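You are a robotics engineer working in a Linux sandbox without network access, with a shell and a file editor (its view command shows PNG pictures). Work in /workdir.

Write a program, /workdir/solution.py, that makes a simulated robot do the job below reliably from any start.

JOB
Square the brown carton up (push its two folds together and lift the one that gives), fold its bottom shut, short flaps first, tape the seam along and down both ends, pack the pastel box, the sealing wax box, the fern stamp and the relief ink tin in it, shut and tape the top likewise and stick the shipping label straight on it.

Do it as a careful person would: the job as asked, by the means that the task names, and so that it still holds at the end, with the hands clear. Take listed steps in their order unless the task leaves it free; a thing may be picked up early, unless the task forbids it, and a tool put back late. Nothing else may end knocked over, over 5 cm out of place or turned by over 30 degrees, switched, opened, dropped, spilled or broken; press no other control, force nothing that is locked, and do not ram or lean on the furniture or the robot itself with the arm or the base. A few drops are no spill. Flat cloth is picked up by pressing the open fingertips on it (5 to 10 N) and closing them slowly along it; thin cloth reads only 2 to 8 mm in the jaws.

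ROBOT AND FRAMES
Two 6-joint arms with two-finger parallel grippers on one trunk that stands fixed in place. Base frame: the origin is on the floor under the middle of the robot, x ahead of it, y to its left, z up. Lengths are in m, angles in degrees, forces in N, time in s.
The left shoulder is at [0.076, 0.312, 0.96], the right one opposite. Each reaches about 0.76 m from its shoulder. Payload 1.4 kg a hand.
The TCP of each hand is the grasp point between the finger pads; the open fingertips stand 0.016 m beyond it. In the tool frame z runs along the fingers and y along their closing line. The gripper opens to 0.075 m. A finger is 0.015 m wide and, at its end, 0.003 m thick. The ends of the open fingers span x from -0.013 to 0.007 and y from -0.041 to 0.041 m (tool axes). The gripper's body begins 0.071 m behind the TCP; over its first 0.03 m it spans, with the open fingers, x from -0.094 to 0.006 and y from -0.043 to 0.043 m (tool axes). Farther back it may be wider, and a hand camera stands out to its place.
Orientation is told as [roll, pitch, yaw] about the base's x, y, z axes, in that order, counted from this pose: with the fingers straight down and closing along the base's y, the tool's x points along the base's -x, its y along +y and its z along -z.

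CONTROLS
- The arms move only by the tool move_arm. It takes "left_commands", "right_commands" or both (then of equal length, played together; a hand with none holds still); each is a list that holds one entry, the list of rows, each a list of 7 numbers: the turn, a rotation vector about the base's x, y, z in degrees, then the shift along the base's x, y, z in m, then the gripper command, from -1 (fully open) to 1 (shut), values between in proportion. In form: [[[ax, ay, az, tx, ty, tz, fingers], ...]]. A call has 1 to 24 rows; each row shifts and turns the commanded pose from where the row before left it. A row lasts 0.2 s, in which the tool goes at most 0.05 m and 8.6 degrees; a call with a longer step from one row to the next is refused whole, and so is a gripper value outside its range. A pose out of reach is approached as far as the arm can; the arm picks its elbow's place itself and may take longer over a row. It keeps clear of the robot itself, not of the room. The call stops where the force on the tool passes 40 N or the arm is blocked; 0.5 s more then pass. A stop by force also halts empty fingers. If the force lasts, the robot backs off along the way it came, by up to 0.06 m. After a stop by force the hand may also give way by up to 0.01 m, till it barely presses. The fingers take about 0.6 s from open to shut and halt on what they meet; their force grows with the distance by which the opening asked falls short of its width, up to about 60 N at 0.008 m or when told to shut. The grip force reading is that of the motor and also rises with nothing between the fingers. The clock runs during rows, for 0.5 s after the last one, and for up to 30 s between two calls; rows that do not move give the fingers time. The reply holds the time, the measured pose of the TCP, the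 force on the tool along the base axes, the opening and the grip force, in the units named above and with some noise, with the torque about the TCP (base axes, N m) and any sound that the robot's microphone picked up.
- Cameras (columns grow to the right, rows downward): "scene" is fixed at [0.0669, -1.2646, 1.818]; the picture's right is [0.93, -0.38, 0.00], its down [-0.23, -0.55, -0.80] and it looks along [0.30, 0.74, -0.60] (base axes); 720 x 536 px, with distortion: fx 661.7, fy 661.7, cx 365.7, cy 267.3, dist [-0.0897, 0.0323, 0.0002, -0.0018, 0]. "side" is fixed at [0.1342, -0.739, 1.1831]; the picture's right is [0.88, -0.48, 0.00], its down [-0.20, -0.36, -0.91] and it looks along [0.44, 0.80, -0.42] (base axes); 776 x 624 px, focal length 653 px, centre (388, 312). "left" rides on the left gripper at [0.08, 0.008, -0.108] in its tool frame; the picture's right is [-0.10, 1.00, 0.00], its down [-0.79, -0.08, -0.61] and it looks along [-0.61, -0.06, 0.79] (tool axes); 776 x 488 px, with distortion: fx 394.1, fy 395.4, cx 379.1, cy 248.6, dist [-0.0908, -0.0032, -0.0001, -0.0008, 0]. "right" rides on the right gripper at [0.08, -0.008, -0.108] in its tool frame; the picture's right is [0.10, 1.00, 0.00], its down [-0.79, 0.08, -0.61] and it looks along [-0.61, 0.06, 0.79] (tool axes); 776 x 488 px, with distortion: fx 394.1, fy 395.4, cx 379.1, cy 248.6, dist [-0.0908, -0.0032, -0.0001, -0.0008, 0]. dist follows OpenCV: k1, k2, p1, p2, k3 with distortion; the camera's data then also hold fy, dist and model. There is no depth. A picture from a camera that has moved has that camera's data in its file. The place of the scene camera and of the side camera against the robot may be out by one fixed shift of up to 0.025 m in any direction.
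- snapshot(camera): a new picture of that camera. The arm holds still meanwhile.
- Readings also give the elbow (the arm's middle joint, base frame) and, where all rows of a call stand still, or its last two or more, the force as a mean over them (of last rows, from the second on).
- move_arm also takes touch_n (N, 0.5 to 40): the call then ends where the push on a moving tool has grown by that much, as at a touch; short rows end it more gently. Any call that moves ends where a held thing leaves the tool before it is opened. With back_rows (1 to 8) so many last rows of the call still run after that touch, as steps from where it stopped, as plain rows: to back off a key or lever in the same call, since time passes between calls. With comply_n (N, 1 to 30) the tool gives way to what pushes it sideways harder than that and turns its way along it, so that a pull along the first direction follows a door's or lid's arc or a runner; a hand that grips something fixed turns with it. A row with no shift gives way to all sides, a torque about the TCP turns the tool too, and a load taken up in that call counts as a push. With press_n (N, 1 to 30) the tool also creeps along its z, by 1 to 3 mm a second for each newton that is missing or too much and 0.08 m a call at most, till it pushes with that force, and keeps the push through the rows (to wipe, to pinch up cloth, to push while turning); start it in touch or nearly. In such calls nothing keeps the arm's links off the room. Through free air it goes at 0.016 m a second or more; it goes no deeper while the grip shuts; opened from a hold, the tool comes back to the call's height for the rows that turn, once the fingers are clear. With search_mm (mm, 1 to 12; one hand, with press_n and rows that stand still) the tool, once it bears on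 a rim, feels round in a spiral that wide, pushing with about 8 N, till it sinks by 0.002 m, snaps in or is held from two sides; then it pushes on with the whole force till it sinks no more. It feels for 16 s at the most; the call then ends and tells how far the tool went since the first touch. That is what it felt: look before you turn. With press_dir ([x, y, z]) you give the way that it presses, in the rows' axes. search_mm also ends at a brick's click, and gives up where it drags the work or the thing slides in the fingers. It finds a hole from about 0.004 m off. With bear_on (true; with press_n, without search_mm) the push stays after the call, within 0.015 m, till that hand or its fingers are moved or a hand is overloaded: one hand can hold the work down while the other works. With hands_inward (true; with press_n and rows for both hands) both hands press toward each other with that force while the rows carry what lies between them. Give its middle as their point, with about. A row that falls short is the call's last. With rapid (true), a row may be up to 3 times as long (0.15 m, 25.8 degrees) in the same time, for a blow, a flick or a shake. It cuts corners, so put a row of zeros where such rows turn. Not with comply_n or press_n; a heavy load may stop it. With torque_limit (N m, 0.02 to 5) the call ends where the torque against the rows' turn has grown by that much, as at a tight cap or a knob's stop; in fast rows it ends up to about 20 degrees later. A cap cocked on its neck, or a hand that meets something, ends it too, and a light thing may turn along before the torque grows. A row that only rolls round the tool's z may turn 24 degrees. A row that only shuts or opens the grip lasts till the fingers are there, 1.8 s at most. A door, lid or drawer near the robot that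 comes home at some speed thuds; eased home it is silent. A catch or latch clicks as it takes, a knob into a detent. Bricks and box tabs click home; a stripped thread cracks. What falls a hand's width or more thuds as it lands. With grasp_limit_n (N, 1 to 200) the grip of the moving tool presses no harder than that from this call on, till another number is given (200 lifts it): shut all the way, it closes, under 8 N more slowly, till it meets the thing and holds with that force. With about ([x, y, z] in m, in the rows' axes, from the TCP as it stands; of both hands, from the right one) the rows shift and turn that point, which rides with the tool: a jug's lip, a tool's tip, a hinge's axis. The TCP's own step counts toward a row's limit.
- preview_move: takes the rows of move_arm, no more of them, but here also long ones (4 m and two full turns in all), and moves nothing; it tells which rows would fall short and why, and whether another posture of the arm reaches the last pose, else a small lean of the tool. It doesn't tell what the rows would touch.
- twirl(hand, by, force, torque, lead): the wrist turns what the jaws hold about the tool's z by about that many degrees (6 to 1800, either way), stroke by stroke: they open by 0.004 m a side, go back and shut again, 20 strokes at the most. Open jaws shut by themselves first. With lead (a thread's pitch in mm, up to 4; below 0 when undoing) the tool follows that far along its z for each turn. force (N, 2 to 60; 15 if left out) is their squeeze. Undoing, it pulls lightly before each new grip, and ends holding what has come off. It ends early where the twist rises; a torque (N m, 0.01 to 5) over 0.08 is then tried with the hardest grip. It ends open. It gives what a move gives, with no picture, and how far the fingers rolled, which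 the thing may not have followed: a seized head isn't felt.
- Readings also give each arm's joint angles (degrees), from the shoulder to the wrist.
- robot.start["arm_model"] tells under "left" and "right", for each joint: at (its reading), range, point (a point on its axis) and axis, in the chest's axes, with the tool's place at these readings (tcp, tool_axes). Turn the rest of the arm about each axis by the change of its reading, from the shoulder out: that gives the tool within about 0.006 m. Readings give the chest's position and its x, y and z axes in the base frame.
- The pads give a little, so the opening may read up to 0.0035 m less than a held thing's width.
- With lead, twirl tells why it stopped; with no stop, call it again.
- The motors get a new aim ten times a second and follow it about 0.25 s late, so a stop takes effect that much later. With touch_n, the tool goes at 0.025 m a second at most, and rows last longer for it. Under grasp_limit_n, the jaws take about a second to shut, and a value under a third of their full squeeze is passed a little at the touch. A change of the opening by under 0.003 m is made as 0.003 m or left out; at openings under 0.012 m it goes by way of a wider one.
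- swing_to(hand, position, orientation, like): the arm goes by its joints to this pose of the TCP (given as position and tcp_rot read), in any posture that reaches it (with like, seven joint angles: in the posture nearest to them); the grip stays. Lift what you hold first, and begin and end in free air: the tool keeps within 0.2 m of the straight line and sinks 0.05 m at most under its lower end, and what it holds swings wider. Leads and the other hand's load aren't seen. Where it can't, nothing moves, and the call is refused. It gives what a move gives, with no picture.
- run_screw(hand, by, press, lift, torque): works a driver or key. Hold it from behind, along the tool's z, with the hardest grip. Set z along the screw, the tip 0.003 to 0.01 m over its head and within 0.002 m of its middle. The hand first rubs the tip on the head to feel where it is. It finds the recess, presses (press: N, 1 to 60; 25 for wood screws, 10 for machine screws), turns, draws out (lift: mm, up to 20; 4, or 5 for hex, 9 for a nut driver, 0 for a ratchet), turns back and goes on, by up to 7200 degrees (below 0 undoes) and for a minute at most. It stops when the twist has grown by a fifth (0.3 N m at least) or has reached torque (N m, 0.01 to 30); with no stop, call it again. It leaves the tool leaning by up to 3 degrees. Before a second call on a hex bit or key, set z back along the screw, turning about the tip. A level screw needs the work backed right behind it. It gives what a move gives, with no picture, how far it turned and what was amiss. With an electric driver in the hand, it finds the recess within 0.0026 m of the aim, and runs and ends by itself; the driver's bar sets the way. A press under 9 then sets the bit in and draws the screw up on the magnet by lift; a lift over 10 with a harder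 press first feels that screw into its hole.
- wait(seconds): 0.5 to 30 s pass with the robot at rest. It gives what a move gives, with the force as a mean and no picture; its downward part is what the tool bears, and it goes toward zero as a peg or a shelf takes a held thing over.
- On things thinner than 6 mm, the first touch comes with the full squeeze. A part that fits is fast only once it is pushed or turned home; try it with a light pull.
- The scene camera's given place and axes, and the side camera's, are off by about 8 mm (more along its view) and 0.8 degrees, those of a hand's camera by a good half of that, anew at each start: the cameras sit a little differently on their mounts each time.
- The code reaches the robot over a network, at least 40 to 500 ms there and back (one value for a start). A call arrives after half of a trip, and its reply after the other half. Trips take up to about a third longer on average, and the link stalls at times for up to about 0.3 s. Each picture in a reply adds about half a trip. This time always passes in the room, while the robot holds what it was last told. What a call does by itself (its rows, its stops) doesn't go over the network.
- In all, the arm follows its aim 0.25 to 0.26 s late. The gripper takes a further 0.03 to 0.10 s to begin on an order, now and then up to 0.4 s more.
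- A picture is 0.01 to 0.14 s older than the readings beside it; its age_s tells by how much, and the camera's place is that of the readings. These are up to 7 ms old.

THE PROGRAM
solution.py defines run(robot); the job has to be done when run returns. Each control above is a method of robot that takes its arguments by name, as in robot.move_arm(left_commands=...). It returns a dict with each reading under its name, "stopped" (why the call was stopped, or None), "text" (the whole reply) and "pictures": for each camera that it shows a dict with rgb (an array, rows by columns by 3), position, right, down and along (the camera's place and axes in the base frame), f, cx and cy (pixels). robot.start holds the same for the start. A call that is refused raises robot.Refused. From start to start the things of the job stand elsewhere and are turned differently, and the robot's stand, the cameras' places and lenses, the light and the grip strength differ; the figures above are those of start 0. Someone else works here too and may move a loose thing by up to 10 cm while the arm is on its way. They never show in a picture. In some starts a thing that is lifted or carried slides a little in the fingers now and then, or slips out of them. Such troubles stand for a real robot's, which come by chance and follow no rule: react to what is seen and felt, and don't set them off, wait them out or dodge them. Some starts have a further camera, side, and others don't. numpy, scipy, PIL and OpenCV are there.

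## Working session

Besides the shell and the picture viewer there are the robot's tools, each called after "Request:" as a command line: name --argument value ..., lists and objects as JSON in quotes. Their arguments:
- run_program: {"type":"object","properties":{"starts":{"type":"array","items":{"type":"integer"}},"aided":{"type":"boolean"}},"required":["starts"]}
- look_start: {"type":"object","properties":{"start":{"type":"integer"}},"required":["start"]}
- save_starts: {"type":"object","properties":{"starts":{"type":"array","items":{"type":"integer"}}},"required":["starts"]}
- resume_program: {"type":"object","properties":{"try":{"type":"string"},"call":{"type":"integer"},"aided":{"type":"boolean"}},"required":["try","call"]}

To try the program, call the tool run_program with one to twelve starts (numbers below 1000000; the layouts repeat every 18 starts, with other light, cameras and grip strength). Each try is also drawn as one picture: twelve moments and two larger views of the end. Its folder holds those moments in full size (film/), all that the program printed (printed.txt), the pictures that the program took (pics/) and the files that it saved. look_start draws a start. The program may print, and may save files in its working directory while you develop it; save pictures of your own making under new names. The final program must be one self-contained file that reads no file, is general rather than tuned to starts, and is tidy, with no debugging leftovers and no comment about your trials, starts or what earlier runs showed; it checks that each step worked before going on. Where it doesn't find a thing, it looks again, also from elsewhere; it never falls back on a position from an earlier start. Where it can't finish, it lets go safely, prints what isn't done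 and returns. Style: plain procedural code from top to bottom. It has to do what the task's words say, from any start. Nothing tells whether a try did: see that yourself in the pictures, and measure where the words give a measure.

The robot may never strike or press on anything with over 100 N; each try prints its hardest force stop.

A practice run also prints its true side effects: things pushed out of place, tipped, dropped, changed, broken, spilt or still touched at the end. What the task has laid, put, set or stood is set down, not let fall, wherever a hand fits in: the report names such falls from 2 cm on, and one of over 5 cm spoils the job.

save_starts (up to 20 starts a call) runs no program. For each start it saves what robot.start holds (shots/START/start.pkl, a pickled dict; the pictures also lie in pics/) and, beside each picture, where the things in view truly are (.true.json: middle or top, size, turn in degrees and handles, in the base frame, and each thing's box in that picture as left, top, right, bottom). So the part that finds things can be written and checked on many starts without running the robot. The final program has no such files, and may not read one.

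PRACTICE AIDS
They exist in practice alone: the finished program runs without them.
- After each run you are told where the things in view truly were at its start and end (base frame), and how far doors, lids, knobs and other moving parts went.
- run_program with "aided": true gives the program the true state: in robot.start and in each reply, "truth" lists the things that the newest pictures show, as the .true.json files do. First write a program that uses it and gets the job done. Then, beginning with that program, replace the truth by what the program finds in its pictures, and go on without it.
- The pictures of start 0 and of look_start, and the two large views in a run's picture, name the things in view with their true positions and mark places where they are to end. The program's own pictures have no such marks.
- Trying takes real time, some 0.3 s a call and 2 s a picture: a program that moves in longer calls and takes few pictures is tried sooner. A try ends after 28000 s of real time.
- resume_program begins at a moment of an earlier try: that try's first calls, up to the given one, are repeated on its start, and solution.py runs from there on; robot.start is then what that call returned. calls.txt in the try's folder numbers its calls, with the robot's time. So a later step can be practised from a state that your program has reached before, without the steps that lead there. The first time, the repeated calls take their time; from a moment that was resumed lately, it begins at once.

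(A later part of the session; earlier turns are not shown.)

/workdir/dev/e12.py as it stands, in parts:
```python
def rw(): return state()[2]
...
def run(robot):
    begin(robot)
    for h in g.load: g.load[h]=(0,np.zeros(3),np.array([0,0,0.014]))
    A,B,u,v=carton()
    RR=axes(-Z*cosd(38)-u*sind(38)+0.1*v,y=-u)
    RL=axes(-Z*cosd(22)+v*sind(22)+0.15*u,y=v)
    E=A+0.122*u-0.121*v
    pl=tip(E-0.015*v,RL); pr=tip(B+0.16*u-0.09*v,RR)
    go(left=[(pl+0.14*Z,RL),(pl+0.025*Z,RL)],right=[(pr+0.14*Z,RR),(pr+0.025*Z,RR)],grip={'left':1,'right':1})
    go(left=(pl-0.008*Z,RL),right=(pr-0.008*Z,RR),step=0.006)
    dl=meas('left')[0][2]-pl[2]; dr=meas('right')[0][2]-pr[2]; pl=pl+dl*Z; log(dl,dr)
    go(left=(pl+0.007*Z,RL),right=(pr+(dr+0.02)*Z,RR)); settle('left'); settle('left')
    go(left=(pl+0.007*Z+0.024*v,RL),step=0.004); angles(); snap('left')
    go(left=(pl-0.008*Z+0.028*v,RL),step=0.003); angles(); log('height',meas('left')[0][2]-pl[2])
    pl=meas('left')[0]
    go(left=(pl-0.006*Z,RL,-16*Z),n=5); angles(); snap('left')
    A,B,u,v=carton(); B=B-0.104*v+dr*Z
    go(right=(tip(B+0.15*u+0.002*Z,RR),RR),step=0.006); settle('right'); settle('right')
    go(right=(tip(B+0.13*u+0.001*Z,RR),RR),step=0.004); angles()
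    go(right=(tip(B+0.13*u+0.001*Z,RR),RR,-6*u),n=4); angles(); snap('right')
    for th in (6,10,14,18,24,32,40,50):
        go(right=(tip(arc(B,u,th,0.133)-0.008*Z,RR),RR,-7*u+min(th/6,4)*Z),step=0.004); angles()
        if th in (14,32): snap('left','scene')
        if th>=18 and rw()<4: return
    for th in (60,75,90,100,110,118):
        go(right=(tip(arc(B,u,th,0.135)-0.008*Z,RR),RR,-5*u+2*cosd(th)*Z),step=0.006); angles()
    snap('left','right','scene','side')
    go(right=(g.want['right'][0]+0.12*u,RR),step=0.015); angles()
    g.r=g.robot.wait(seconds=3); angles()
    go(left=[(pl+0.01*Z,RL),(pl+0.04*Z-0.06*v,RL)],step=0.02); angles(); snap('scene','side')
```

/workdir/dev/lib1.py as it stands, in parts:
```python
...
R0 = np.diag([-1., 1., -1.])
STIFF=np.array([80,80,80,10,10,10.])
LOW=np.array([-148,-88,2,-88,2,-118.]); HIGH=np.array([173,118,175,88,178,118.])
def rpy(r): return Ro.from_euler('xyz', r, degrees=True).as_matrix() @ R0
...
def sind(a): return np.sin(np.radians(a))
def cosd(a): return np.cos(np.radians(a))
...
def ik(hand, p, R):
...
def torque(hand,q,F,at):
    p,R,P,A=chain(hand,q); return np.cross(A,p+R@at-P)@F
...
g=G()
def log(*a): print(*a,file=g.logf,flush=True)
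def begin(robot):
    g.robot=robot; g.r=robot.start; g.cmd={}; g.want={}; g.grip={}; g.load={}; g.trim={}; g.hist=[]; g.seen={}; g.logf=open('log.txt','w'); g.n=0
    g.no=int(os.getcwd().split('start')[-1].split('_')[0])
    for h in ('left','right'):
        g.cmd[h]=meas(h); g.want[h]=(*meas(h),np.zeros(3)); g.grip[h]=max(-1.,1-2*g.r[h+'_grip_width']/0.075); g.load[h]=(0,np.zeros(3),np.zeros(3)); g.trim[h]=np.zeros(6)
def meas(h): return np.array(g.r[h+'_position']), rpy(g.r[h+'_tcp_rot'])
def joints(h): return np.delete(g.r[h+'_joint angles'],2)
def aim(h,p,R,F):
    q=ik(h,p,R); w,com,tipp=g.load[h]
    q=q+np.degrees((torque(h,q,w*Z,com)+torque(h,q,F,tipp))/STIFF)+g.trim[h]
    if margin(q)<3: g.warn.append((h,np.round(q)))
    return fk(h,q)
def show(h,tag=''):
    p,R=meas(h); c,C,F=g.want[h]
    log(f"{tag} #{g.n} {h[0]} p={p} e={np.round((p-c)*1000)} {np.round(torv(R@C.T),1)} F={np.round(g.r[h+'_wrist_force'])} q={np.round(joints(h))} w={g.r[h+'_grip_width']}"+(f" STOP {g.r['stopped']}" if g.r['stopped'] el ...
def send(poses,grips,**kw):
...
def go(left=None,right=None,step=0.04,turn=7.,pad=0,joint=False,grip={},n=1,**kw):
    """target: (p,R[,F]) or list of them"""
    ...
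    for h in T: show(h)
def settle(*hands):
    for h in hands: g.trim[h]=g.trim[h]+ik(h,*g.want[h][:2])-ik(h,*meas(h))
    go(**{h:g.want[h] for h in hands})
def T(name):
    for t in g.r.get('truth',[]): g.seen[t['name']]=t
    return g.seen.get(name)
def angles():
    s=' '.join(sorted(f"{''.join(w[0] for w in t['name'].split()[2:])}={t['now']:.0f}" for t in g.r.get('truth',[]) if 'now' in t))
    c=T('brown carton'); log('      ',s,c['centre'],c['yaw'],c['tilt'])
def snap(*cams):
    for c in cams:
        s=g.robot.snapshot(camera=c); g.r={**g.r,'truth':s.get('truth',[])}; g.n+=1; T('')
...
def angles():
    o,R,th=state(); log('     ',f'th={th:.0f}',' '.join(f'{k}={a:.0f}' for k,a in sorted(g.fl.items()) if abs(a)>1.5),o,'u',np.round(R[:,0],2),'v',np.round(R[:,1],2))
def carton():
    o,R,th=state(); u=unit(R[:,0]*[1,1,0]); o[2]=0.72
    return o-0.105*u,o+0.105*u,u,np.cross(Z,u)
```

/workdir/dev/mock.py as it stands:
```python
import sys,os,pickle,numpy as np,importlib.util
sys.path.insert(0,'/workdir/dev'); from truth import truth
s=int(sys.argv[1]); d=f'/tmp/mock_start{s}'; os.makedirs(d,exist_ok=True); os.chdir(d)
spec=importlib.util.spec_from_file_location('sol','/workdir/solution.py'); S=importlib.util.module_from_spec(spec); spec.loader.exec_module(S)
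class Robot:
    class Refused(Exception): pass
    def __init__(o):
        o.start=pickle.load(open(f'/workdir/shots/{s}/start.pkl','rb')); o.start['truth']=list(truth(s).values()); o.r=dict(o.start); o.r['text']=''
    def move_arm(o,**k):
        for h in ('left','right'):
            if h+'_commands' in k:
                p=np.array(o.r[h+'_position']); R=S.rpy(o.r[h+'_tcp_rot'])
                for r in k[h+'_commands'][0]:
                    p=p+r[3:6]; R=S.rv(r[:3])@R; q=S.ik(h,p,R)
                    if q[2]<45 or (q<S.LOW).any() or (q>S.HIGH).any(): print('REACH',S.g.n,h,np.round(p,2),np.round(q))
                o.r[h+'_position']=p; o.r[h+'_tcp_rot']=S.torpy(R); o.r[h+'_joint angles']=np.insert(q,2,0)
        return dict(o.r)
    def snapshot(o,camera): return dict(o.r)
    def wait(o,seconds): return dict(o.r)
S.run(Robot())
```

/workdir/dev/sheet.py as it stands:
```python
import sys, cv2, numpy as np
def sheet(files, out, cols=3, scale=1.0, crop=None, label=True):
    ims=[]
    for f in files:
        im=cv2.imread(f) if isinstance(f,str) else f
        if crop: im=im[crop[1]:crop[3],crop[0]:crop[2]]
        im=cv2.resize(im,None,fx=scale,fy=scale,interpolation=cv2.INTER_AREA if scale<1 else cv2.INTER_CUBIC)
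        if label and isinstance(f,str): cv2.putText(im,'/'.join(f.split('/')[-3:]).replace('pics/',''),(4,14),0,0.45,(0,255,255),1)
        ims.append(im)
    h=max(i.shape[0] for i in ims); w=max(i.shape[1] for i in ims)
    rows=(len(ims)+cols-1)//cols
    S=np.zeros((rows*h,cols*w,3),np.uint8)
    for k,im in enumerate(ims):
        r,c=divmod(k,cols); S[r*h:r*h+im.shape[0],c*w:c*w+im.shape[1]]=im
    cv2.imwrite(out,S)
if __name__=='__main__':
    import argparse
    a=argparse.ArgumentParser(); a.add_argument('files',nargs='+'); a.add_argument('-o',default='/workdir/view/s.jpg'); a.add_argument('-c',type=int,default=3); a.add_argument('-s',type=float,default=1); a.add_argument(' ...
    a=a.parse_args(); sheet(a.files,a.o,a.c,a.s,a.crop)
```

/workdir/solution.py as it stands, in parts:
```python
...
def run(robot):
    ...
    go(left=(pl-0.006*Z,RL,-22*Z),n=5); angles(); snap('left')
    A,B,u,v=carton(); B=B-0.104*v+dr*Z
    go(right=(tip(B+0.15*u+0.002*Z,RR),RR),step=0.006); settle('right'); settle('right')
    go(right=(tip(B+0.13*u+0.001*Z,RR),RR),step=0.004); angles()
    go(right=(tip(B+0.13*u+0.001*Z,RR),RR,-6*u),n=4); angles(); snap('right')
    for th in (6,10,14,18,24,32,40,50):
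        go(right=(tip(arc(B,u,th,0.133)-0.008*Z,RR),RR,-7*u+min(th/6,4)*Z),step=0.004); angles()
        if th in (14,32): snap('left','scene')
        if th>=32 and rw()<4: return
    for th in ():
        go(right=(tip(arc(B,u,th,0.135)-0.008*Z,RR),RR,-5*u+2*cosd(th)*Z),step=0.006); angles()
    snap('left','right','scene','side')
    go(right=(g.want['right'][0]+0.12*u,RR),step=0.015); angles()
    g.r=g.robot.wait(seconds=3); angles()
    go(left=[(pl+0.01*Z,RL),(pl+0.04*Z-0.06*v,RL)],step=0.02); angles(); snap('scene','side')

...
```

Request:
run_program --starts '[0,2,7]' --aided true

```text
start 0: the program ran to its end; ended at 51 s after 33 calls; force stops 0; side effects: order carton right bottom is still touched; order carton front bottom is still touched; order carton left bottom is still touched; picture: runs/014_start0/film.png
truly, at the start (base frame, m): brown carton middle [0.54, -0.063, 0.722], turned -111.0 degrees; pastel box middle [0.405, 0.252, 0.731], turned -26.0 degrees; brown carton inside top [0.498, -0.047, 0.793], turned -111.0 degrees; sealing wax box middle [0.414, 0.148, 0.73], turned -4.0 degrees; fern stamp middle [0.572, 0.229, 0.732], turned -149.0 degrees; relief ink tin middle [0.535, 0.124, 0.737], turned 62.0 degrees; shipping label middle [0.703, 0.185, 0.795], turned -78.0 degrees; brown carton back bottom flap middle [0.409, -0.163, 0.731], turned to 0.0 degrees (shut 90.0, open 0.0); brown carton front bottom flap middle [0.459, -0.032, 0.722], turned to 0.0 degrees (shut 90.0, open 0.0); brown carton right bottom flap middle [0.4, -0.197, 0.724], turned to -0.0 degrees (shut 90.0, open 0.0); brown carton left bottom flap middle [0.476, -0.001, 0.728], turned to 0.0 degrees (shut 90.0, open 0.0); brown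 carton back wall middle [0.489, -0.194, 0.731], turned to 178.0 degrees (shut 90.0, open 0.0); brown carton right wall middle [0.477, -0.227, 0.724], turned to 2.0 degrees (shut 90.0, open 0.0); brown carton left wall middle [0.553, -0.031, 0.728], turned to 2.0 degrees (shut 90.0, open 0.0); brown carton back top flap middle [0.57, -0.225, 0.731], turned to 0.0 degrees (shut 90.0, open 0.0); brown carton right top flap middle [0.554, -0.256, 0.724], turned to -0.0 degrees (shut 90.0, open 0.0)
truly, at the end (base frame, m): brown carton middle [0.554, -0.071, 0.736], turned -113.0 degrees; pastel box middle [0.405, 0.252, 0.731], turned -26.0 degrees; brown carton inside top [0.519, -0.05, 0.809], turned -113.0 degrees; sealing wax box middle [0.414, 0.148, 0.73], turned -4.0 degrees; fern stamp middle [0.572, 0.229, 0.732], turned -149.0 degrees; relief ink tin middle [0.535, 0.124, 0.737], turned 62.0 degrees; shipping label middle [0.703, 0.185, 0.795], turned -78.0 degrees; brown carton front bottom flap middle [0.475, -0.037, 0.734], turned to -10.2 degrees (shut 90.0, open 0.0); brown carton right bottom flap middle [0.41, -0.198, 0.761], turned to 7.9 degrees (shut 90.0, open 0.0); brown carton left bottom flap middle [0.493, -0.007, 0.738], turned to 10.2 degrees (shut 90.0, open 0.0); brown carton back bottom flap middle [0.421, -0.164, 0.765], turned to -7.9 degrees (shut 90.0, open 0.0); brown carton right wall middle [0.485, -0.231, 0.752], turned to 2.4 degrees (shut 90.0, open 0.0); brown carton back wall middle [0.499, -0.199, 0.756], turned to 177.6 degrees (shut 90.0, open 0.0); brown carton left wall middle [0.568, -0.039, 0.74], turned to 2.3 degrees (shut 90.0, open 0.0); brown carton right top flap middle [0.56, -0.264, 0.748], turned to -0.0 degrees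 (shut 90.0, open 0.0); brown carton back top flap middle [0.578, -0.233, 0.752], turned to 0.0 degrees (shut 90.0, open 0.0)
truly, parts that move: brown carton back bottom flap turns from 90 (shut) to 0 (open) degrees: 0 at the start, -7.9 to 0 on the way, -7.9 at the end; brown carton front bottom flap turns from 90 (shut) to 0 (open) degrees: 0 at the start, -10.2 to 0 on the way, -10.2 at the end; brown carton right bottom flap turns from 90 (shut) to 0 (open) degrees: -0 at the start, -0.1 to 7.9 on the way, 7.9 at the end; brown carton left bottom flap turns from 90 (shut) to 0 (open) degrees: 0 at the start, 0 to 10.2 on the way, 10.2 at the end; brown carton back wall turns from 90 (shut) to 0 (open) degrees: 178 at the start, 177.6 to 178 on the way, 177.6 at the end; brown carton right wall turns from 90 (shut) to 0 (open) degrees: 2 at the start, 2 to 2.4 on the way, 2.4 at the end; brown carton left wall turns from 90 (shut) to 0 (open) degrees: 2 at the start, 2 to 2.4 on the way, 2.3 at the end; brown carton back top flap turns from 90 (shut) to 0 (open) degrees: 0 at the start, 0 to 0 on the way, 0 at the end

start 2: the program ran to its end; ended at 180 s after 153 calls; force stops 0; side effects: none; picture: runs/014_start2/film.png
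truly, at the start (base frame, m): brown carton middle [0.47, -0.221, 0.722], turned -73.0 degrees; pastel box middle [0.46, 0.016, 0.731], turned -102.0 degrees; brown carton inside top [0.428, -0.234, 0.793], turned -73.0 degrees; sealing wax box middle [0.575, -0.017, 0.73], turned 123.0 degrees; fern stamp middle [0.59, 0.076, 0.732], turned 62.0 degrees; relief ink tin middle [0.707, -0.158, 0.737], turned 98.0 degrees; shipping label middle [0.672, 0.034, 0.795], turned -95.0 degrees; brown carton left bottom flap middle [0.381, -0.212, 0.728], turned to 0.0 degrees (shut 90.0, open 0.0); brown carton front bottom flap middle [0.388, -0.246, 0.722], turned to 0.0 degrees (shut 90.0, open 0.0); brown carton left wall middle [0.46, -0.187, 0.728], turned to 2.0 degrees (shut 90.0, open 0.0); brown carton back bottom flap middle [0.43, -0.38, 0.731], turned to 0.0 degrees (shut 90.0, open 0.0); brown carton right bottom flap middle [0.444, -0.412, 0.724], turned to -0.0 degrees (shut 90.0, open 0.0); brown carton back wall middle [0.512, -0.354, 0.731], turned to 178.0 degrees (shut 90.0, open 0.0); brown carton left top flap middle [0.539, -0.162, 0.728], turned to 0.0 degrees (shut 90.0, open 0.0); brown carton front top flap middle [0.553, -0.195, 0.722], turned to 0.0 degrees (shut 90.0, open 0.0); brown carton right wall middle [0.523, -0.388, 0.724], turned to 2.0 degrees (shut 90.0, open 0.0)
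truly, at the end (base frame, m): brown carton middle [0.47, -0.221, 0.722], turned -73.0 degrees; pastel box middle [0.46, 0.016, 0.731], turned -102.0 degrees; brown carton inside top [0.428, -0.234, 0.793], turned -73.0 degrees; sealing wax box middle [0.575, -0.017, 0.73], turned 123.0 degrees; fern stamp middle [0.59, 0.076, 0.732], turned 62.0 degrees; relief ink tin middle [0.707, -0.158, 0.737], turned 98.0 degrees; shipping label middle [0.672, 0.034, 0.795], turned -95.0 degrees; brown carton back bottom flap middle [0.43, -0.38, 0.731], turned to 0.0 degrees (shut 90.0, open 0.0); brown carton right bottom flap middle [0.444, -0.412, 0.724], turned to -0.0 degrees (shut 90.0, open 0.0); brown carton back wall middle [0.512, -0.354, 0.731], turned to 178.0 degrees (shut 90.0, open 0.0); brown carton right wall middle [0.523, -0.388, 0.724], turned to 2.0 degrees (shut 90.0, open 0.0); brown carton back top flap middle [0.595, -0.328, 0.731], turned to 0.0 degrees (shut 90.0, open 0.0); brown carton front bottom flap middle [0.388, -0.246, 0.722], turned to 0.0 degrees (shut 90.0, open 0.0); brown carton right top flap middle [0.601, -0.363, 0.724], turned to -0.0 degrees (shut 90.0, open 0.0); brown carton left bottom flap middle [0.381, -0.212, 0.728], turned to 0.0 degrees (shut 90.0, open 0.0); brown carton left wall middle [0.46, -0.187, 0.728], turned to 2.0 degrees (shut 90.0, open 0.0)
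truly, parts that move: brown carton left bottom flap turns from 90 (shut) to 0 (open) degrees: 0 at the start, 0 to 0 on the way, 0 at the end; brown carton front bottom flap turns from 90 (shut) to 0 (open) degrees: 0 at the start, 0 to 0 on the way, 0 at the end; brown carton left wall turns from 90 (shut) to 0 (open) degrees: 2 at the start, 2 to 2 on the way, 2 at the end; brown carton back bottom flap turns from 90 (shut) to 0 (open) degrees: 0 at the start, 0 to 0 on the way, 0 at the end; brown carton right bottom flap turns from 90 (shut) to 0 (open) degrees: -0 at the start, -0 to -0 on the way, -0 at the end; brown carton back wall turns from 90 (shut) to 0 (open) degrees: 178 at the start, 178 to 178 on the way, 178 at the end; brown carton left top flap turns from 90 (shut) to 0 (open) degrees: 0 at the start, 0 to 0 on the way, 0 at the end; brown carton front top flap turns from 90 (shut) to 0 (open) degrees: 0 at the start, 0 to 0 on the way, 0 at the end

start 7: the program ran to its end; ended at 166 s after 152 calls; force stops 0; side effects: none; picture: runs/014_start7/film.png
truly, at the start (base frame, m): brown carton middle [0.517, -0.143, 0.722], turned -123.0 degrees; pastel box middle [0.418, 0.09, 0.731], turned -46.0 degrees; brown carton inside top [0.48, -0.118, 0.793], turned -123.0 degrees; sealing wax box middle [0.546, 0.081, 0.73], turned 8.0 degrees; fern stamp middle [0.49, 0.197, 0.732], turned -137.0 degrees; relief ink tin middle [0.366, 0.192, 0.737], turned -38.0 degrees; shipping label middle [0.637, 0.083, 0.795], turned -78.0 degrees; brown carton back bottom flap middle [0.368, -0.212, 0.731], turned to 0.0 degrees (shut 90.0, open 0.0); brown carton right bottom flap middle [0.352, -0.244, 0.724], turned to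 -0.0 degrees (shut 90.0, open 0.0); brown carton front bottom flap middle [0.445, -0.095, 0.722], turned to 0.0 degrees (shut 90.0, open 0.0); brown carton left bottom flap middle [0.468, -0.068, 0.728], turned to 0.0 degrees (shut 90.0, open 0.0); brown carton back wall middle [0.44, -0.26, 0.731], turned to 178.0 degrees (shut 90.0, open 0.0); brown carton right wall middle [0.421, -0.289, 0.724], turned to 2.0 degrees (shut 90.0, open 0.0); brown carton left wall middle [0.537, -0.114, 0.728], turned to 2.0 degrees (shut 90.0, open 0.0); brown carton back top flap middle [0.512, -0.307, 0.731], turned to 0.0 degrees (shut 90.0, open 0.0); brown carton right top flap middle [0.49, -0.335, 0.724], turned to -0.0 degrees (shut 90.0, open 0.0)
truly, at the end (base frame, m): brown carton middle [0.517, -0.143, 0.722], turned -123.0 degrees; pastel box middle [0.418, 0.09, 0.731], turned -46.0 degrees; brown carton inside top [0.48, -0.118, 0.793], turned -123.0 degrees; sealing wax box middle [0.546, 0.081, 0.73], turned 8.0 degrees; fern stamp middle [0.49, 0.197, 0.732], turned -137.0 degrees; relief ink tin middle [0.366, 0.192, 0.737], turned -38.0 degrees; shipping label middle [0.637, 0.083, 0.795], turned -78.0 degrees; brown carton right top flap middle [0.49, -0.335, 0.724], turned to -0.0 degrees (shut 90.0, open 0.0); brown carton right wall middle [0.421, -0.289, 0.724], turned to 2.0 degrees (shut 90.0, open 0.0); brown carton back top flap middle [0.512, -0.307, 0.731], turned to 0.0 degrees (shut 90.0, open 0.0); brown carton back wall middle [0.44, -0.26, 0.731], turned to 178.0 degrees (shut 90.0, open 0.0); red tape gun middle [0.532, -0.485, 0.749], turned 8.0 degrees; brown carton right bottom flap middle [0.352, -0.244, 0.724], turned to -0.0 degrees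 (shut 90.0, open 0.0); brown carton back bottom flap middle [0.368, -0.212, 0.731], turned to 0.0 degrees (shut 90.0, open 0.0); brown carton front top flap middle [0.589, -0.191, 0.722], turned to 0.0 degrees (shut 90.0, open 0.0); brown carton left top flap middle [0.606, -0.159, 0.728], turned to 0.0 degrees (shut 90.0, open 0.0)
truly, parts that move: brown carton back bottom flap turns from 90 (shut) to 0 (open) degrees: 0 at the start, 0 to 0 on the way, 0 at the end; brown carton right bottom flap turns from 90 (shut) to 0 (open) degrees: -0 at the start, -0 to -0 on the way, -0 at the end; brown carton front bottom flap turns from 90 (shut) to 0 (open) degrees: 0 at the start, 0 to 0 on the way, 0 at the end; brown carton left bottom flap turns from 90 (shut) to 0 (open) degrees: 0 at the start, 0 to 0 on the way, 0 at the end; brown carton back wall turns from 90 (shut) to 0 (open) degrees: 178 at the start, 178 to 178 on the way, 178 at the end; brown carton right wall turns from 90 (shut) to 0 (open) degrees: 2 at the start, 2 to 2 on the way, 2 at the end; brown carton left wall turns from 90 (shut) to 0 (open) degrees: 2 at the start, 2 to 2 on the way, 2 at the end; brown carton back top flap turns from 90 (shut) to 0 (open) degrees: 0 at the start, 0 to 0 on the way, 0 at the end
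```

```bash
cd /workdir; r=$(ls -d runs/*_start0 | tail -1); dev/lg2 $r/log.txt 130 | grep -v -E '#(6|7|8|9|10|11|12) ' | head -70; python3 dev/sheet.py $r/pics/0{0[1-9],[1-9]?}_*.png -c 4 -s 0.6 -o view/b.jpg
```

```text
 #1 l p=[407 -028 0.77 ] e=[3 -2 9] [0.1 -0.6 0.7] F=[-1 2 1]
 #1 r p=[0.36 -289 759] e=[4 -2 2] [-0.7 -0.1 -0.1] F=[1 0 3]
 #2 l p=[407 -027 741] e=[3 -1 13] [0.1 -0.6 0.7] F=[2 -3 4]
 #2 r p=[358 -288 735] e=[2 -1 10] [0.3 0 -0.3] F=[-2 -3 8]
005215562342136382 002354399902014581
 #3 l p=[403 -024 743] e=[-1 3 -7] [1 0.2 0.7] F=[4 -3 -1]
 #3 r p=[357 -287 753] e=[2 -1 -2] [0.3 0 -0.3] F=[2 -2 -3]
 #4 l p=[402 -026 749] e=[-2 1 -1] [0.2 0.3 -0.3] F=[-1 1 -0]
 #5 l p=[403 -025 749] e=[-1 1 -1] [0.1 0.2 -0.2] F=[1 -1 -1]
 #13 l p=[404 -026 751] e=[-0 1 1] [0 0.2 -0.2] F=[1 -2 -1] w=075
 th=2 [552 -071 724] u [-0.39 -0.92 -0 ] v [0.92 -0.39 0 ]
 #15 l p=[406 -028 749] e=[0 -0 18] [-0.3 -0.1 -0.1] F=[-4 4 4] w=0748
 th=2 [554 -073 724] u [-0.39 -0.92 -0 ] v [0.92 -0.39 -0 ]
height 008399999999999963
 #16 l p=[402 -027 744] e=[-4 1 1] [0 0.8 -0.3] F=[-1 0 18] w=0748
 th=2 [554 -073 724] u [-0.39 -0.92 -0 ] v [0.92 -0.39 -0 ]
 #18 r p=[357 -278 742] e=[3 -2 5] [0.4 -0.5 0.1] F=[-0 -1 2]
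 #19 r p=[353 -276 736] e=[-1 0 -1] [0.2 0.2 0.4] F=[-0 -2 2]
 #20 r p=[354 -276 736] e=[0 0 -1] [0.1 -0.2 0.2] F=[1 -2 1]
 #21 r p=[359 -262 735] e=[-3 -5 -1] [-0.4 0.6 -1.1] F=[-1 -5 4]
 th=2 [555 -073 724] u [-0.39 -0.92 -0 ] v [0.92 -0.39 0 ]
 #22 r p=[0.36 -0.26 735] e=[-2 -3 -1] [-0.1 0.5 -1 ] F=[-4 -9 3]
 th=2 [555 -073 724] u [-0.39 -0.92 -0 ] v [0.92 -0.39 -0 ]
 #24 r p=[359 -0.26 736] e=[-2 -1 -8] [-0.4 0.4 -0.9] F=[-2 -6 -4]
 th=2 rb=2 [555 -073 724] u [-0.39 -0.92 -0 ] v [0.92 -0.39 -0 ]
 #25 r p=[0.36 -0.26 743] e=[-2 -1 -10] [-0.6 0.5 -0.8] F=[-0 -6 -4]
 th=2 bb=-4 fb=-4 lb=4 rb=4 [555 -073 726] u [-0.39 -0.92 -0 ] v [0.92 -0.39 -0.02]
 #26 r p=[0.36 -0.26 0.75] e=[-2 -3 -13] [-1.2 0.6 -0.6] F=[-1 -6 -9]
 th=2 bb=-6 fb=-7 lb=7 rb=6 [554 -073 728] u [-0.39 -0.92 0 ] v [0.92 -0.39 -0.04]
 #29 r p=[358 -258 757] e=[-5 -4 -15] [-1.5 1.2 -0.6] F=[-1 -7 -10]
 th=2 bb=-8 fb=-9 lb=9 rb=8 [553 -073 0.73 ] u [-0.4 -0.92 0.01] v [0.92 -0.4 -0.05]
 #30 r p=[359 -257 768] e=[-6 -7 -16] [-2.3 1.2 -0.9] F=[0 -9 -11]
 th=2 bb=-8 fb=-10 lb=10 rb=8 [554 -072 734] u [-0.4 -0.92 0.04] v [0.92 -0.4 -0.05]
 #31 r p=[0.36 -254 782] e=[-9 -12 -19] [-3.6 2 -1.6] F=[-2 -8 -9]
 th=2 bb=-8 fb=-10 lb=10 rb=8 [554 -071 738] u [-0.4 -0.91 0.08] v [0.91 -0.4 -0.05][ WARN:0@0.083] global loadsave.cpp:275 findDecoder imread_('runs/014_start0/pics/00[1-9]_*.png'): can't open/read file: check file path/integrity
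Traceback (most recent call last):
  File "/workdir/dev/sheet.py", line 19, in <module>
    a=a.parse_args(); sheet(a.files,a.o,a.c,a.s,a.crop)
                      ~~~~~^^^^^^^^^^^^^^^^^^^^^^^^^^^^
  File "/workdir/dev/sheet.py", line 7, in sheet
    im=cv2.resize(im,None,fx=scale,fy=scale,interpolation=cv2.INTER_AREA if scale<1 else cv2.INTER_CUBIC)
cv2.error: OpenCV(4.12.0) /io/opencv/modules/imgproc/src/resize.cpp:4208: error: (-215:Assertion failed) !ssize.empty() in function 'resize'
```

View /workdir/view/b.jpg

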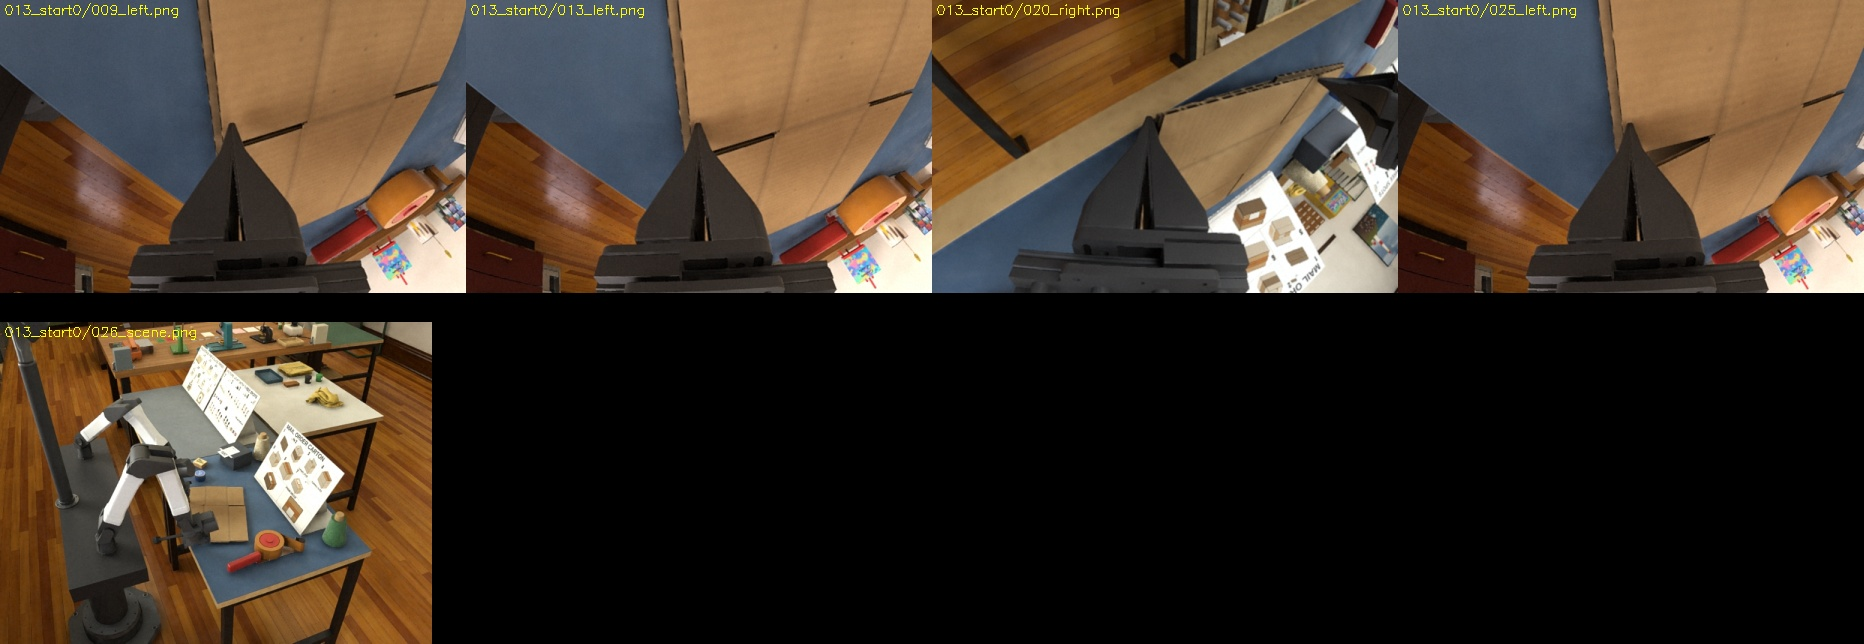

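```bash
cd /workdir; cat > dev/fric.py <<'E'
import sys,glob,pickle; sys.path.insert(0,'/workdir/dev')
from lib1 import *
rows=[]
for f in ('/workdir/runs/014_start2/hist.pkl','/workdir/runs/014_start7/hist.pkl'):
    H=pickle.load(open(f,'rb')); s=int(f.split('start')[1].split('/')[0])
    for i in range(1,len(H)):
        r,c=H[i][:2]; r0,c0=H[i-1][:2]
        for h in ('left','right'):
            q=ik(h,np.array(r[h+'_position']),rpy(r[h+'_tcp_rot'])); q=np.delete(r[h+'_joint angles'],2); q0=np.delete(r0[h+'_joint angles'],2); qc=ik(h,*c[h])
            rows.append(np.r_[s,h=='right',qc-q0,q-qc,q,r['t']-r0['t'],r[h+'_wrist_force']])
A=np.array(rows); print(len(A)); np.save('/workdir/view/fric.npy',A)
im=np.full((700,1500,3),255,np.uint8)
for j in range(6):
    ox,oy=(j%3)*500+250,(j//3)*350+175
    cv2.line(im,(ox-240,oy),(ox+240,oy),(0,0,0)); cv2.line(im,(ox,oy-170),(ox,oy+170),(0,0,0)); cv2.putText(im,f'q{j+1}',(ox-240,oy-150),0,0.6,(0,0,0))
    for k in (-1.5,-1,-.5,.5,1,1.5): cv2.line(im,(ox-240,int(oy+100*k)),(ox+240,int(oy+100*k)),(210,210,210))
    for a in A:
        cv2.circle(im,(int(ox+np.arcsinh(a[2+j])*50),int(oy-np.clip(a[8+j],-1.7,1.7)*100)),2,[(255,0,0),(0,0,255),(0,170,0),(0,170,255)][int(a[1])+2*int(a[0]==7)],-1)
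cv2.imwrite('/workdir/view/b.png',im)
E
python3 dev/fric.py
```

```text
460
```

View /workdir/view/b.png

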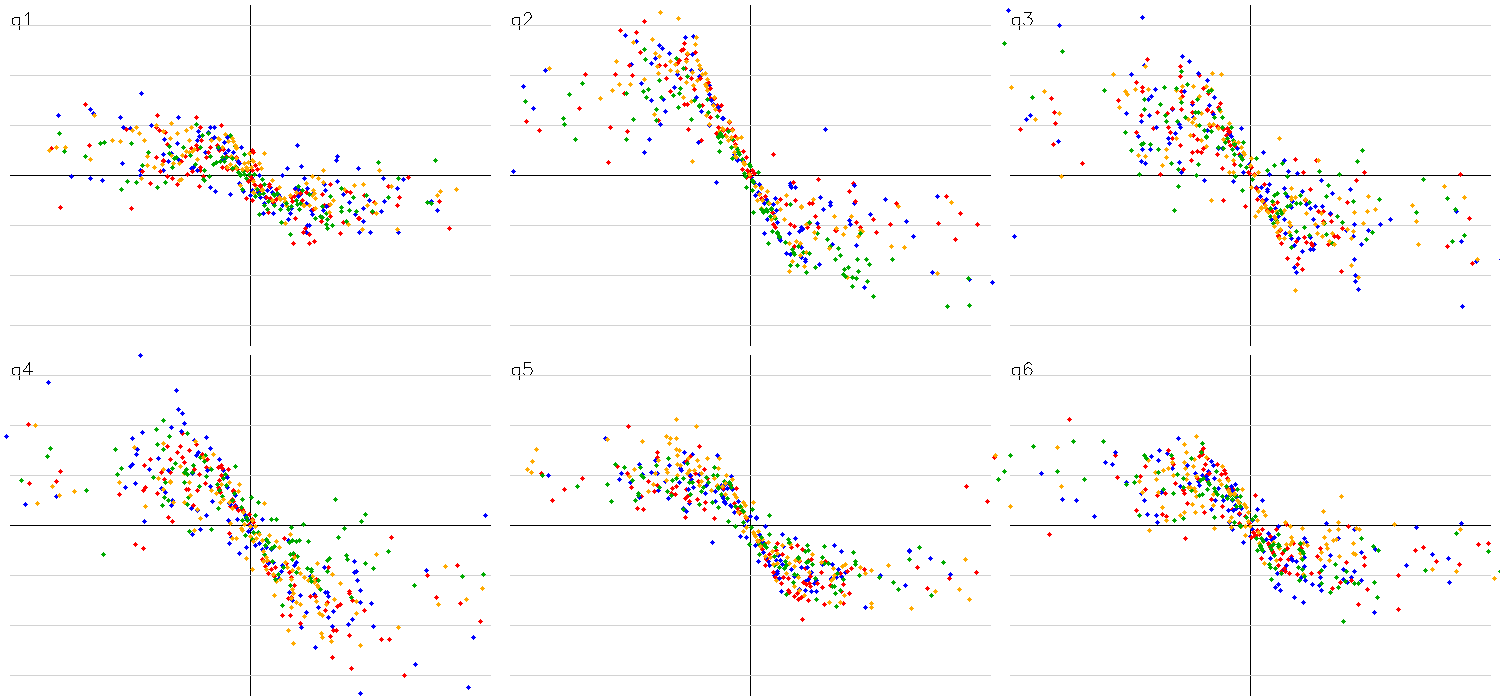

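```bash
cd /workdir; python3 - <<'E'
import numpy as np
np.set_printoptions(precision=2,suppress=True,linewidth=170)
A=np.load('view/fric.npy'); a=A[(A[:,0]==2)&(A[:,1]==1)]
for r in a[:20]: print(' '.join(f'{x:6.1f}' for x in r[2:8]),'|',' '.join(f'{x:5.2f}' for x in r[8:14]),'|',' '.join(f'{x:5.1f}' for x in (r[2:8]+r[8:14])),'|',round(r[20],1))
# regressions
for j in range(6):
    d=A[:,2+j]; e=A[:,8+j]; m=np.abs(d)>1.8; s=np.sign(d[m]); short=(A[m,20]<1.3)*1.
    F=np.c_[np.ones(m.sum()),s,s*short,s*np.minimum(np.abs(d[m]),8)]
    c=np.linalg.lstsq(F,e[m],rcond=None)[0]; print(j+1,m.sum(),c,np.std(e[m]-F@c).round(2))
print(np.percentile(A[:,20],[5,25,50,75,95]))
E
```

```text
   0.1   -0.3    1.5   -1.0   -1.2   -0.5 |  0.24  0.34 -0.14  0.58  0.78  0.54 |   0.3   0.0   1.4  -0.4  -0.4   0.0 | 1.3
  -1.3   -0.9   -0.3   -0.6   -0.8   -1.0 |  0.57  0.58  0.29  0.44  0.49  0.67 |  -0.7  -0.3   0.0  -0.2  -0.3  -0.3 | 0.9
  -0.3   -0.7   -1.1   -0.3   -0.3   -1.1 |  0.27  0.48  0.87  0.24  0.37  0.77 |   0.0  -0.2  -0.2  -0.1   0.1  -0.3 | 0.8
   0.1    1.8   -0.5   -0.6    1.2   -1.0 |  0.23 -0.53  0.39  0.49 -0.25  0.61 |   0.3   1.3  -0.1  -0.1   1.0  -0.4 | 0.9
  -0.2    0.5   -0.4   -0.5    0.2   -0.6 |  0.13 -0.53  0.29  0.49 -0.25  0.51 |  -0.1   0.0  -0.1   0.0   0.0  -0.1 | 2.3
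  -1.3   -0.0    0.0   -0.1   -1.6    0.2 |  0.26  0.02  0.08  0.14  0.28 -0.09 |  -1.0   0.0   0.1   0.0  -1.3   0.1 | 0.9
  -0.5   -1.6   -0.7    0.3    1.2   -0.4 |  0.33  0.71  0.68 -0.41 -0.36  0.34 |  -0.2  -0.9   0.0  -0.1   0.8  -0.1 | 0.8
   0.1   -0.2   -0.9    0.2   -1.7    0.7 | -0.25  0.05  0.48 -0.08  0.36 -0.29 |  -0.2  -0.1  -0.4   0.1  -1.3   0.4 | 0.9
   9.9   21.8  -25.6    8.5  -20.3  188.1 | -0.22 -0.49  0.30 -0.12  0.36 -0.48 |   9.7  21.3 -25.3   8.4 -19.9 187.6 | 6.7
  -1.5    2.7   -3.1    0.9   -1.2    1.9 |  0.26 -0.56  0.62 -0.48  0.43 -0.47 |  -1.2   2.1  -2.5   0.4  -0.8   1.4 | 1.9
   3.4   -1.4    2.3   -0.6    1.5   -0.4 | -0.16  1.02 -0.70  0.33 -0.35  0.16 |   3.2  -0.4   1.6  -0.3   1.2  -0.2 | 1.5
  -0.7   -1.9   -2.3    1.0    0.1   -1.6 |  0.30  1.14  0.36 -0.31 -0.08  0.22 |  -0.4  -0.8  -1.9   0.7   0.0  -1.4 | 1.5
   0.1   -1.1    3.5   -4.1   -0.6   -0.5 |  0.05  0.69 -0.27  0.60  0.40  0.36 |   0.1  -0.4   3.2  -3.5  -0.2  -0.1 | 1.5
  -0.0   -0.7    0.3   -0.6   -0.4   -0.4 |  0.05  0.69 -0.27  0.60  0.40  0.36 |   0.0   0.0   0.0   0.0   0.0   0.0 | 2.4
  -2.7   -1.9   -3.4    2.3    0.6    0.6 |  0.15  0.96  0.47 -0.42 -0.18 -0.35 |  -2.6  -0.9  -2.9   1.9   0.4   0.2 | 1.5
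   2.4   -0.3    1.0    0.8   -3.1    1.2 | -0.10  0.25  0.15 -0.74  0.72 -0.23 |   2.3   0.0   1.2   0.1  -2.4   1.0 | 1.5
  -2.6   -0.1    0.6    0.9    3.7    0.8 |  0.43  0.13 -0.45 -0.53 -0.43  0.00 |  -2.2   0.0   0.1   0.4   3.3   0.8 | 1.4
 -13.3  -33.3   34.0   -4.2   -5.6  -18.5 |  0.70  0.44  0.00 -0.23  0.98  1.05 | -12.6 -32.9  34.0  -4.4  -4.6 -17.4 | 1.9
  -1.2   -1.6    1.8   -2.2   -3.1    0.4 |  0.47  0.46  0.14  0.04  0.67 -0.19 |  -0.7  -1.1   1.9  -2.2  -2.4   0.2 | 1.4
   4.3    1.5   -4.3    1.0   -1.1   -4.4 | -0.43 -0.28  0.87 -0.61  0.15  0.48 |   3.9   1.2  -3.4   0.4  -0.9  -3.9 | 1.2
1 176 [-0.02 -0.25  0.03 -0.  ] 0.21
2 166 [ 0.14 -0.88  0.06  0.02] 0.32
3 185 [ 0.05 -0.43  0.03 -0.02] 0.34
4 172 [-0.08 -0.69  0.05  0.01] 0.36
5 161 [-0.   -0.53 -0.    0.  ] 0.18
6 169 [ 0.05 -0.43  0.09 -0.  ] 0.24
[0.8 1.  1.4 1.5 2.4]
```

```bash
cd /workdir; python3 - <<'E'
s=open('dev/lib1.py').read()
s=s.replace("STIFF=np.array([80,80,80,10,10,10.])","STIFF=np.array([80,80,80,10,10,10.]); LAG=np.array([0.25,0.85,0.5,0.62,0.52,0.4])")
s=s.replace("g.trim[h]=np.zeros(6)\n","g.trim[h]=np.zeros(6); g.way[h]=np.zeros(6); g.q[h]=joints(h)\n").replace("g.hist=[];","g.way={}; g.q={}; g.hist=[];")
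s=s.replace("""    q=q+np.degrees((torque(h,q,w*Z,com)+torque(h,q,F,tipp))/STIFF)+g.trim[h]
""","""    g.way[h]=np.clip(g.way[h]+(q-g.q[h])/0.12,-1,1); g.trim[h]*=np.exp(-np.abs(q-g.q[h]).max()/15); g.q[h]=q
    q=q+np.degrees((torque(h,q,w*Z,com)+torque(h,q,F,tipp))/STIFF)+g.trim[h]+LAG*g.way[h]
""")
a=s.index("def settle("); b=s.index("def T(name)")
s=s[:a]+'''def settle(*hands,tol=0.0015,tries=3):
    for _ in range(tries):
        off=[h for h in hands if np.linalg.norm(meas(h)[0]-g.want[h][0])>tol]
        if not off: return
        for h in off:
            e=g.q[h]-ik(h,*meas(h)); same=e*g.way[h]>0; big=np.abs(e)>0.1
            g.trim[h]+=np.where(big,np.where(same,e,0.5*e),0); g.way[h]=np.where(big,np.sign(e),g.way[h])
        go(**{h:g.want[h] for h in off})
'''+s[b:]
open('dev/lib1.py','w').write(s)
s=open('dev/e12.py').read()
a=s.index("    go(left=(pl-0.008*Z,RL),right"); b=s.index("    A,B,u,v=carton(); B=B-0.104")
s=s[:a]+'''    go(left=(pl-0.002*Z,RL),right=(pr-0.003*Z,RR),step=0.006)
    dl=meas('left')[0][2]-pl[2]; dr=meas('right')[0][2]-pr[2]; pl=pl+dl*Z; log(dl,dr)
    go(left=(pl+0.006*Z,RL),right=(pr+(dr+0.02)*Z,RR)); settle('left')
    for d in (0.006,0.012,0.018,0.025):
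        go(left=(pl+0.006*Z+d*v,RL),step=0.003); settle('left')
    angles(); snap('left')
    go(left=(pl-0.002*Z+0.027*v,RL),step=0.002); angles(); log('height',meas('left')[0][2]-pl[2])
    pl=meas('left')[0]
    go(left=(pl-0.006*Z,RL,-24*Z),n=5); angles(); snap('left')
'''+s[b:]
s=s.replace("if th>=18 and rw()<4","if th>=32 and rw()<4").replace("settle('right'); settle('right')","settle('right')").replace("cosd(22)+v*sind(22)","cosd(20)+v*sind(20)")
open('dev/e14.py','w').write(s)
E
cat > dev/pics <<'E'
#!/bin/bash
# dev/pics [run] [scale] [cols]: contact sheet of the program's pictures (without the start ones)
r=${1:-$(ls -d /workdir/runs/* | tail -1)}
python3 /workdir/dev/sheet.py $(ls $r/pics/*.png | grep -v /000_ | tail -${4:-16}) -c ${3:-4} -s ${2:-0.55} -o /workdir/view/b.jpg
E
chmod +x dev/pics
cat dev/lib1.py dev/e14.py > solution.py; python3 dev/mock.py 0 | awk '{print $1,$2,$3}' | uniq -c
```

```text
(no output)
```

Request:
run_program --starts '[0]' --aided true

```text
start 0: the program ran to its end; ended at 51 s after 34 calls; force stops 0; side effects: order carton front bottom is still touched; picture: runs/015_start0/film.png
truly, at the start (base frame, m): brown carton middle [0.54, -0.063, 0.722], turned -111.0 degrees; pastel box middle [0.405, 0.252, 0.731], turned -26.0 degrees; brown carton inside top [0.498, -0.047, 0.793], turned -111.0 degrees; sealing wax box middle [0.414, 0.148, 0.73], turned -4.0 degrees; fern stamp middle [0.572, 0.229, 0.732], turned -149.0 degrees; relief ink tin middle [0.535, 0.124, 0.737], turned 62.0 degrees; shipping label middle [0.703, 0.185, 0.795], turned -78.0 degrees; brown carton back bottom flap middle [0.409, -0.163, 0.731], turned to 0.0 degrees (shut 90.0, open 0.0); brown carton front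 bottom flap middle [0.459, -0.032, 0.722], turned to 0.0 degrees (shut 90.0, open 0.0); brown carton right bottom flap middle [0.4, -0.197, 0.724], turned to -0.0 degrees (shut 90.0, open 0.0); brown carton left bottom flap middle [0.476, -0.001, 0.728], turned to 0.0 degrees (shut 90.0, open 0.0); brown carton back wall middle [0.489, -0.194, 0.731], turned to 178.0 degrees (shut 90.0, open 0.0); brown carton right wall middle [0.477, -0.227, 0.724], turned to 2.0 degrees (shut 90.0, open 0.0); brown carton left wall middle [0.553, -0.031, 0.728], turned to 2.0 degrees (shut 90.0, open 0.0); brown carton back top flap middle [0.57, -0.225, 0.731], turned to 0.0 degrees (shut 90.0, open 0.0); brown carton right top flap middle [0.554, -0.256, 0.724], turned to -0.0 degrees (shut 90.0, open 0.0)
truly, at the end (base frame, m): pastel box middle [0.405, 0.252, 0.731], turned -26.0 degrees; brown carton inside top [0.507, -0.05, 0.793], turned -112.0 degrees; sealing wax box middle [0.414, 0.148, 0.73], turned -4.0 degrees; fern stamp middle [0.572, 0.229, 0.732], turned -149.0 degrees; relief ink tin middle [0.535, 0.124, 0.737], turned 62.0 degrees; shipping label middle [0.703, 0.185, 0.795], turned -78.0 degrees; brown carton front bottom flap middle [0.468, -0.034, 0.722], turned to -0.2 degrees (shut 90.0, open 0.0); brown carton left bottom flap middle [0.485, -0.003, 0.728], turned to 0.3 degrees (shut 90.0, open 0.0); brown carton right bottom flap middle [0.405, -0.197, 0.725], turned to 1.0 degrees (shut 90.0, open 0.0); brown carton back bottom flap middle [0.415, -0.163, 0.731], turned to -0.6 degrees (shut 90.0, open 0.0); brown carton left wall middle [0.561, -0.034, 0.728], turned to 2.0 degrees (shut 90.0, open 0.0); brown carton right wall middle [0.482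, -0.229, 0.724], turned to 2.0 degrees (shut 90.0, open 0.0); brown carton back wall middle [0.495, -0.196, 0.731], turned to 178.0 degrees (shut 90.0, open 0.0); brown carton left top flap middle [0.638, -0.065, 0.728], turned to 0.0 degrees (shut 90.0, open 0.0); brown carton front top flap middle [0.628, -0.099, 0.722], turned to 0.1 degrees (shut 90.0, open 0.0); brown carton right top flap middle [0.558, -0.26, 0.724], turned to -0.0 degrees (shut 90.0, open 0.0)
truly, parts that move: brown carton back bottom flap turns from 90 (shut) to 0 (open) degrees: 0 at the start, -0.6 to 0 on the way, -0.6 at the end; brown carton front bottom flap turns from 90 (shut) to 0 (open) degrees: 0 at the start, -0.2 to 0 on the way, -0.2 at the end; brown carton right bottom flap turns from 90 (shut) to 0 (open) degrees: -0 at the start, -0.1 to 1.4 on the way, 1 at the end; brown carton left bottom flap turns from 90 (shut) to 0 (open) degrees: 0 at the start, 0 to 0.3 on the way, 0.3 at the end; brown carton back wall turns from 90 (shut) to 0 (open) degrees: 178 at the start, 168.2 to 178 on the way, 178 at the end; brown carton right wall turns from 90 (shut) to 0 (open) degrees: 2 at the start, 2 to 11.9 on the way, 2 at the end; brown carton left wall turns from 90 (shut) to 0 (open) degrees: 2 at the start, 2 to 11.9 on the way, 2 at the end; brown carton back top flap turns from 90 (shut) to 0 (open) degrees: 0 at the start, 0 to 0 on the way, 0 at the end
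```

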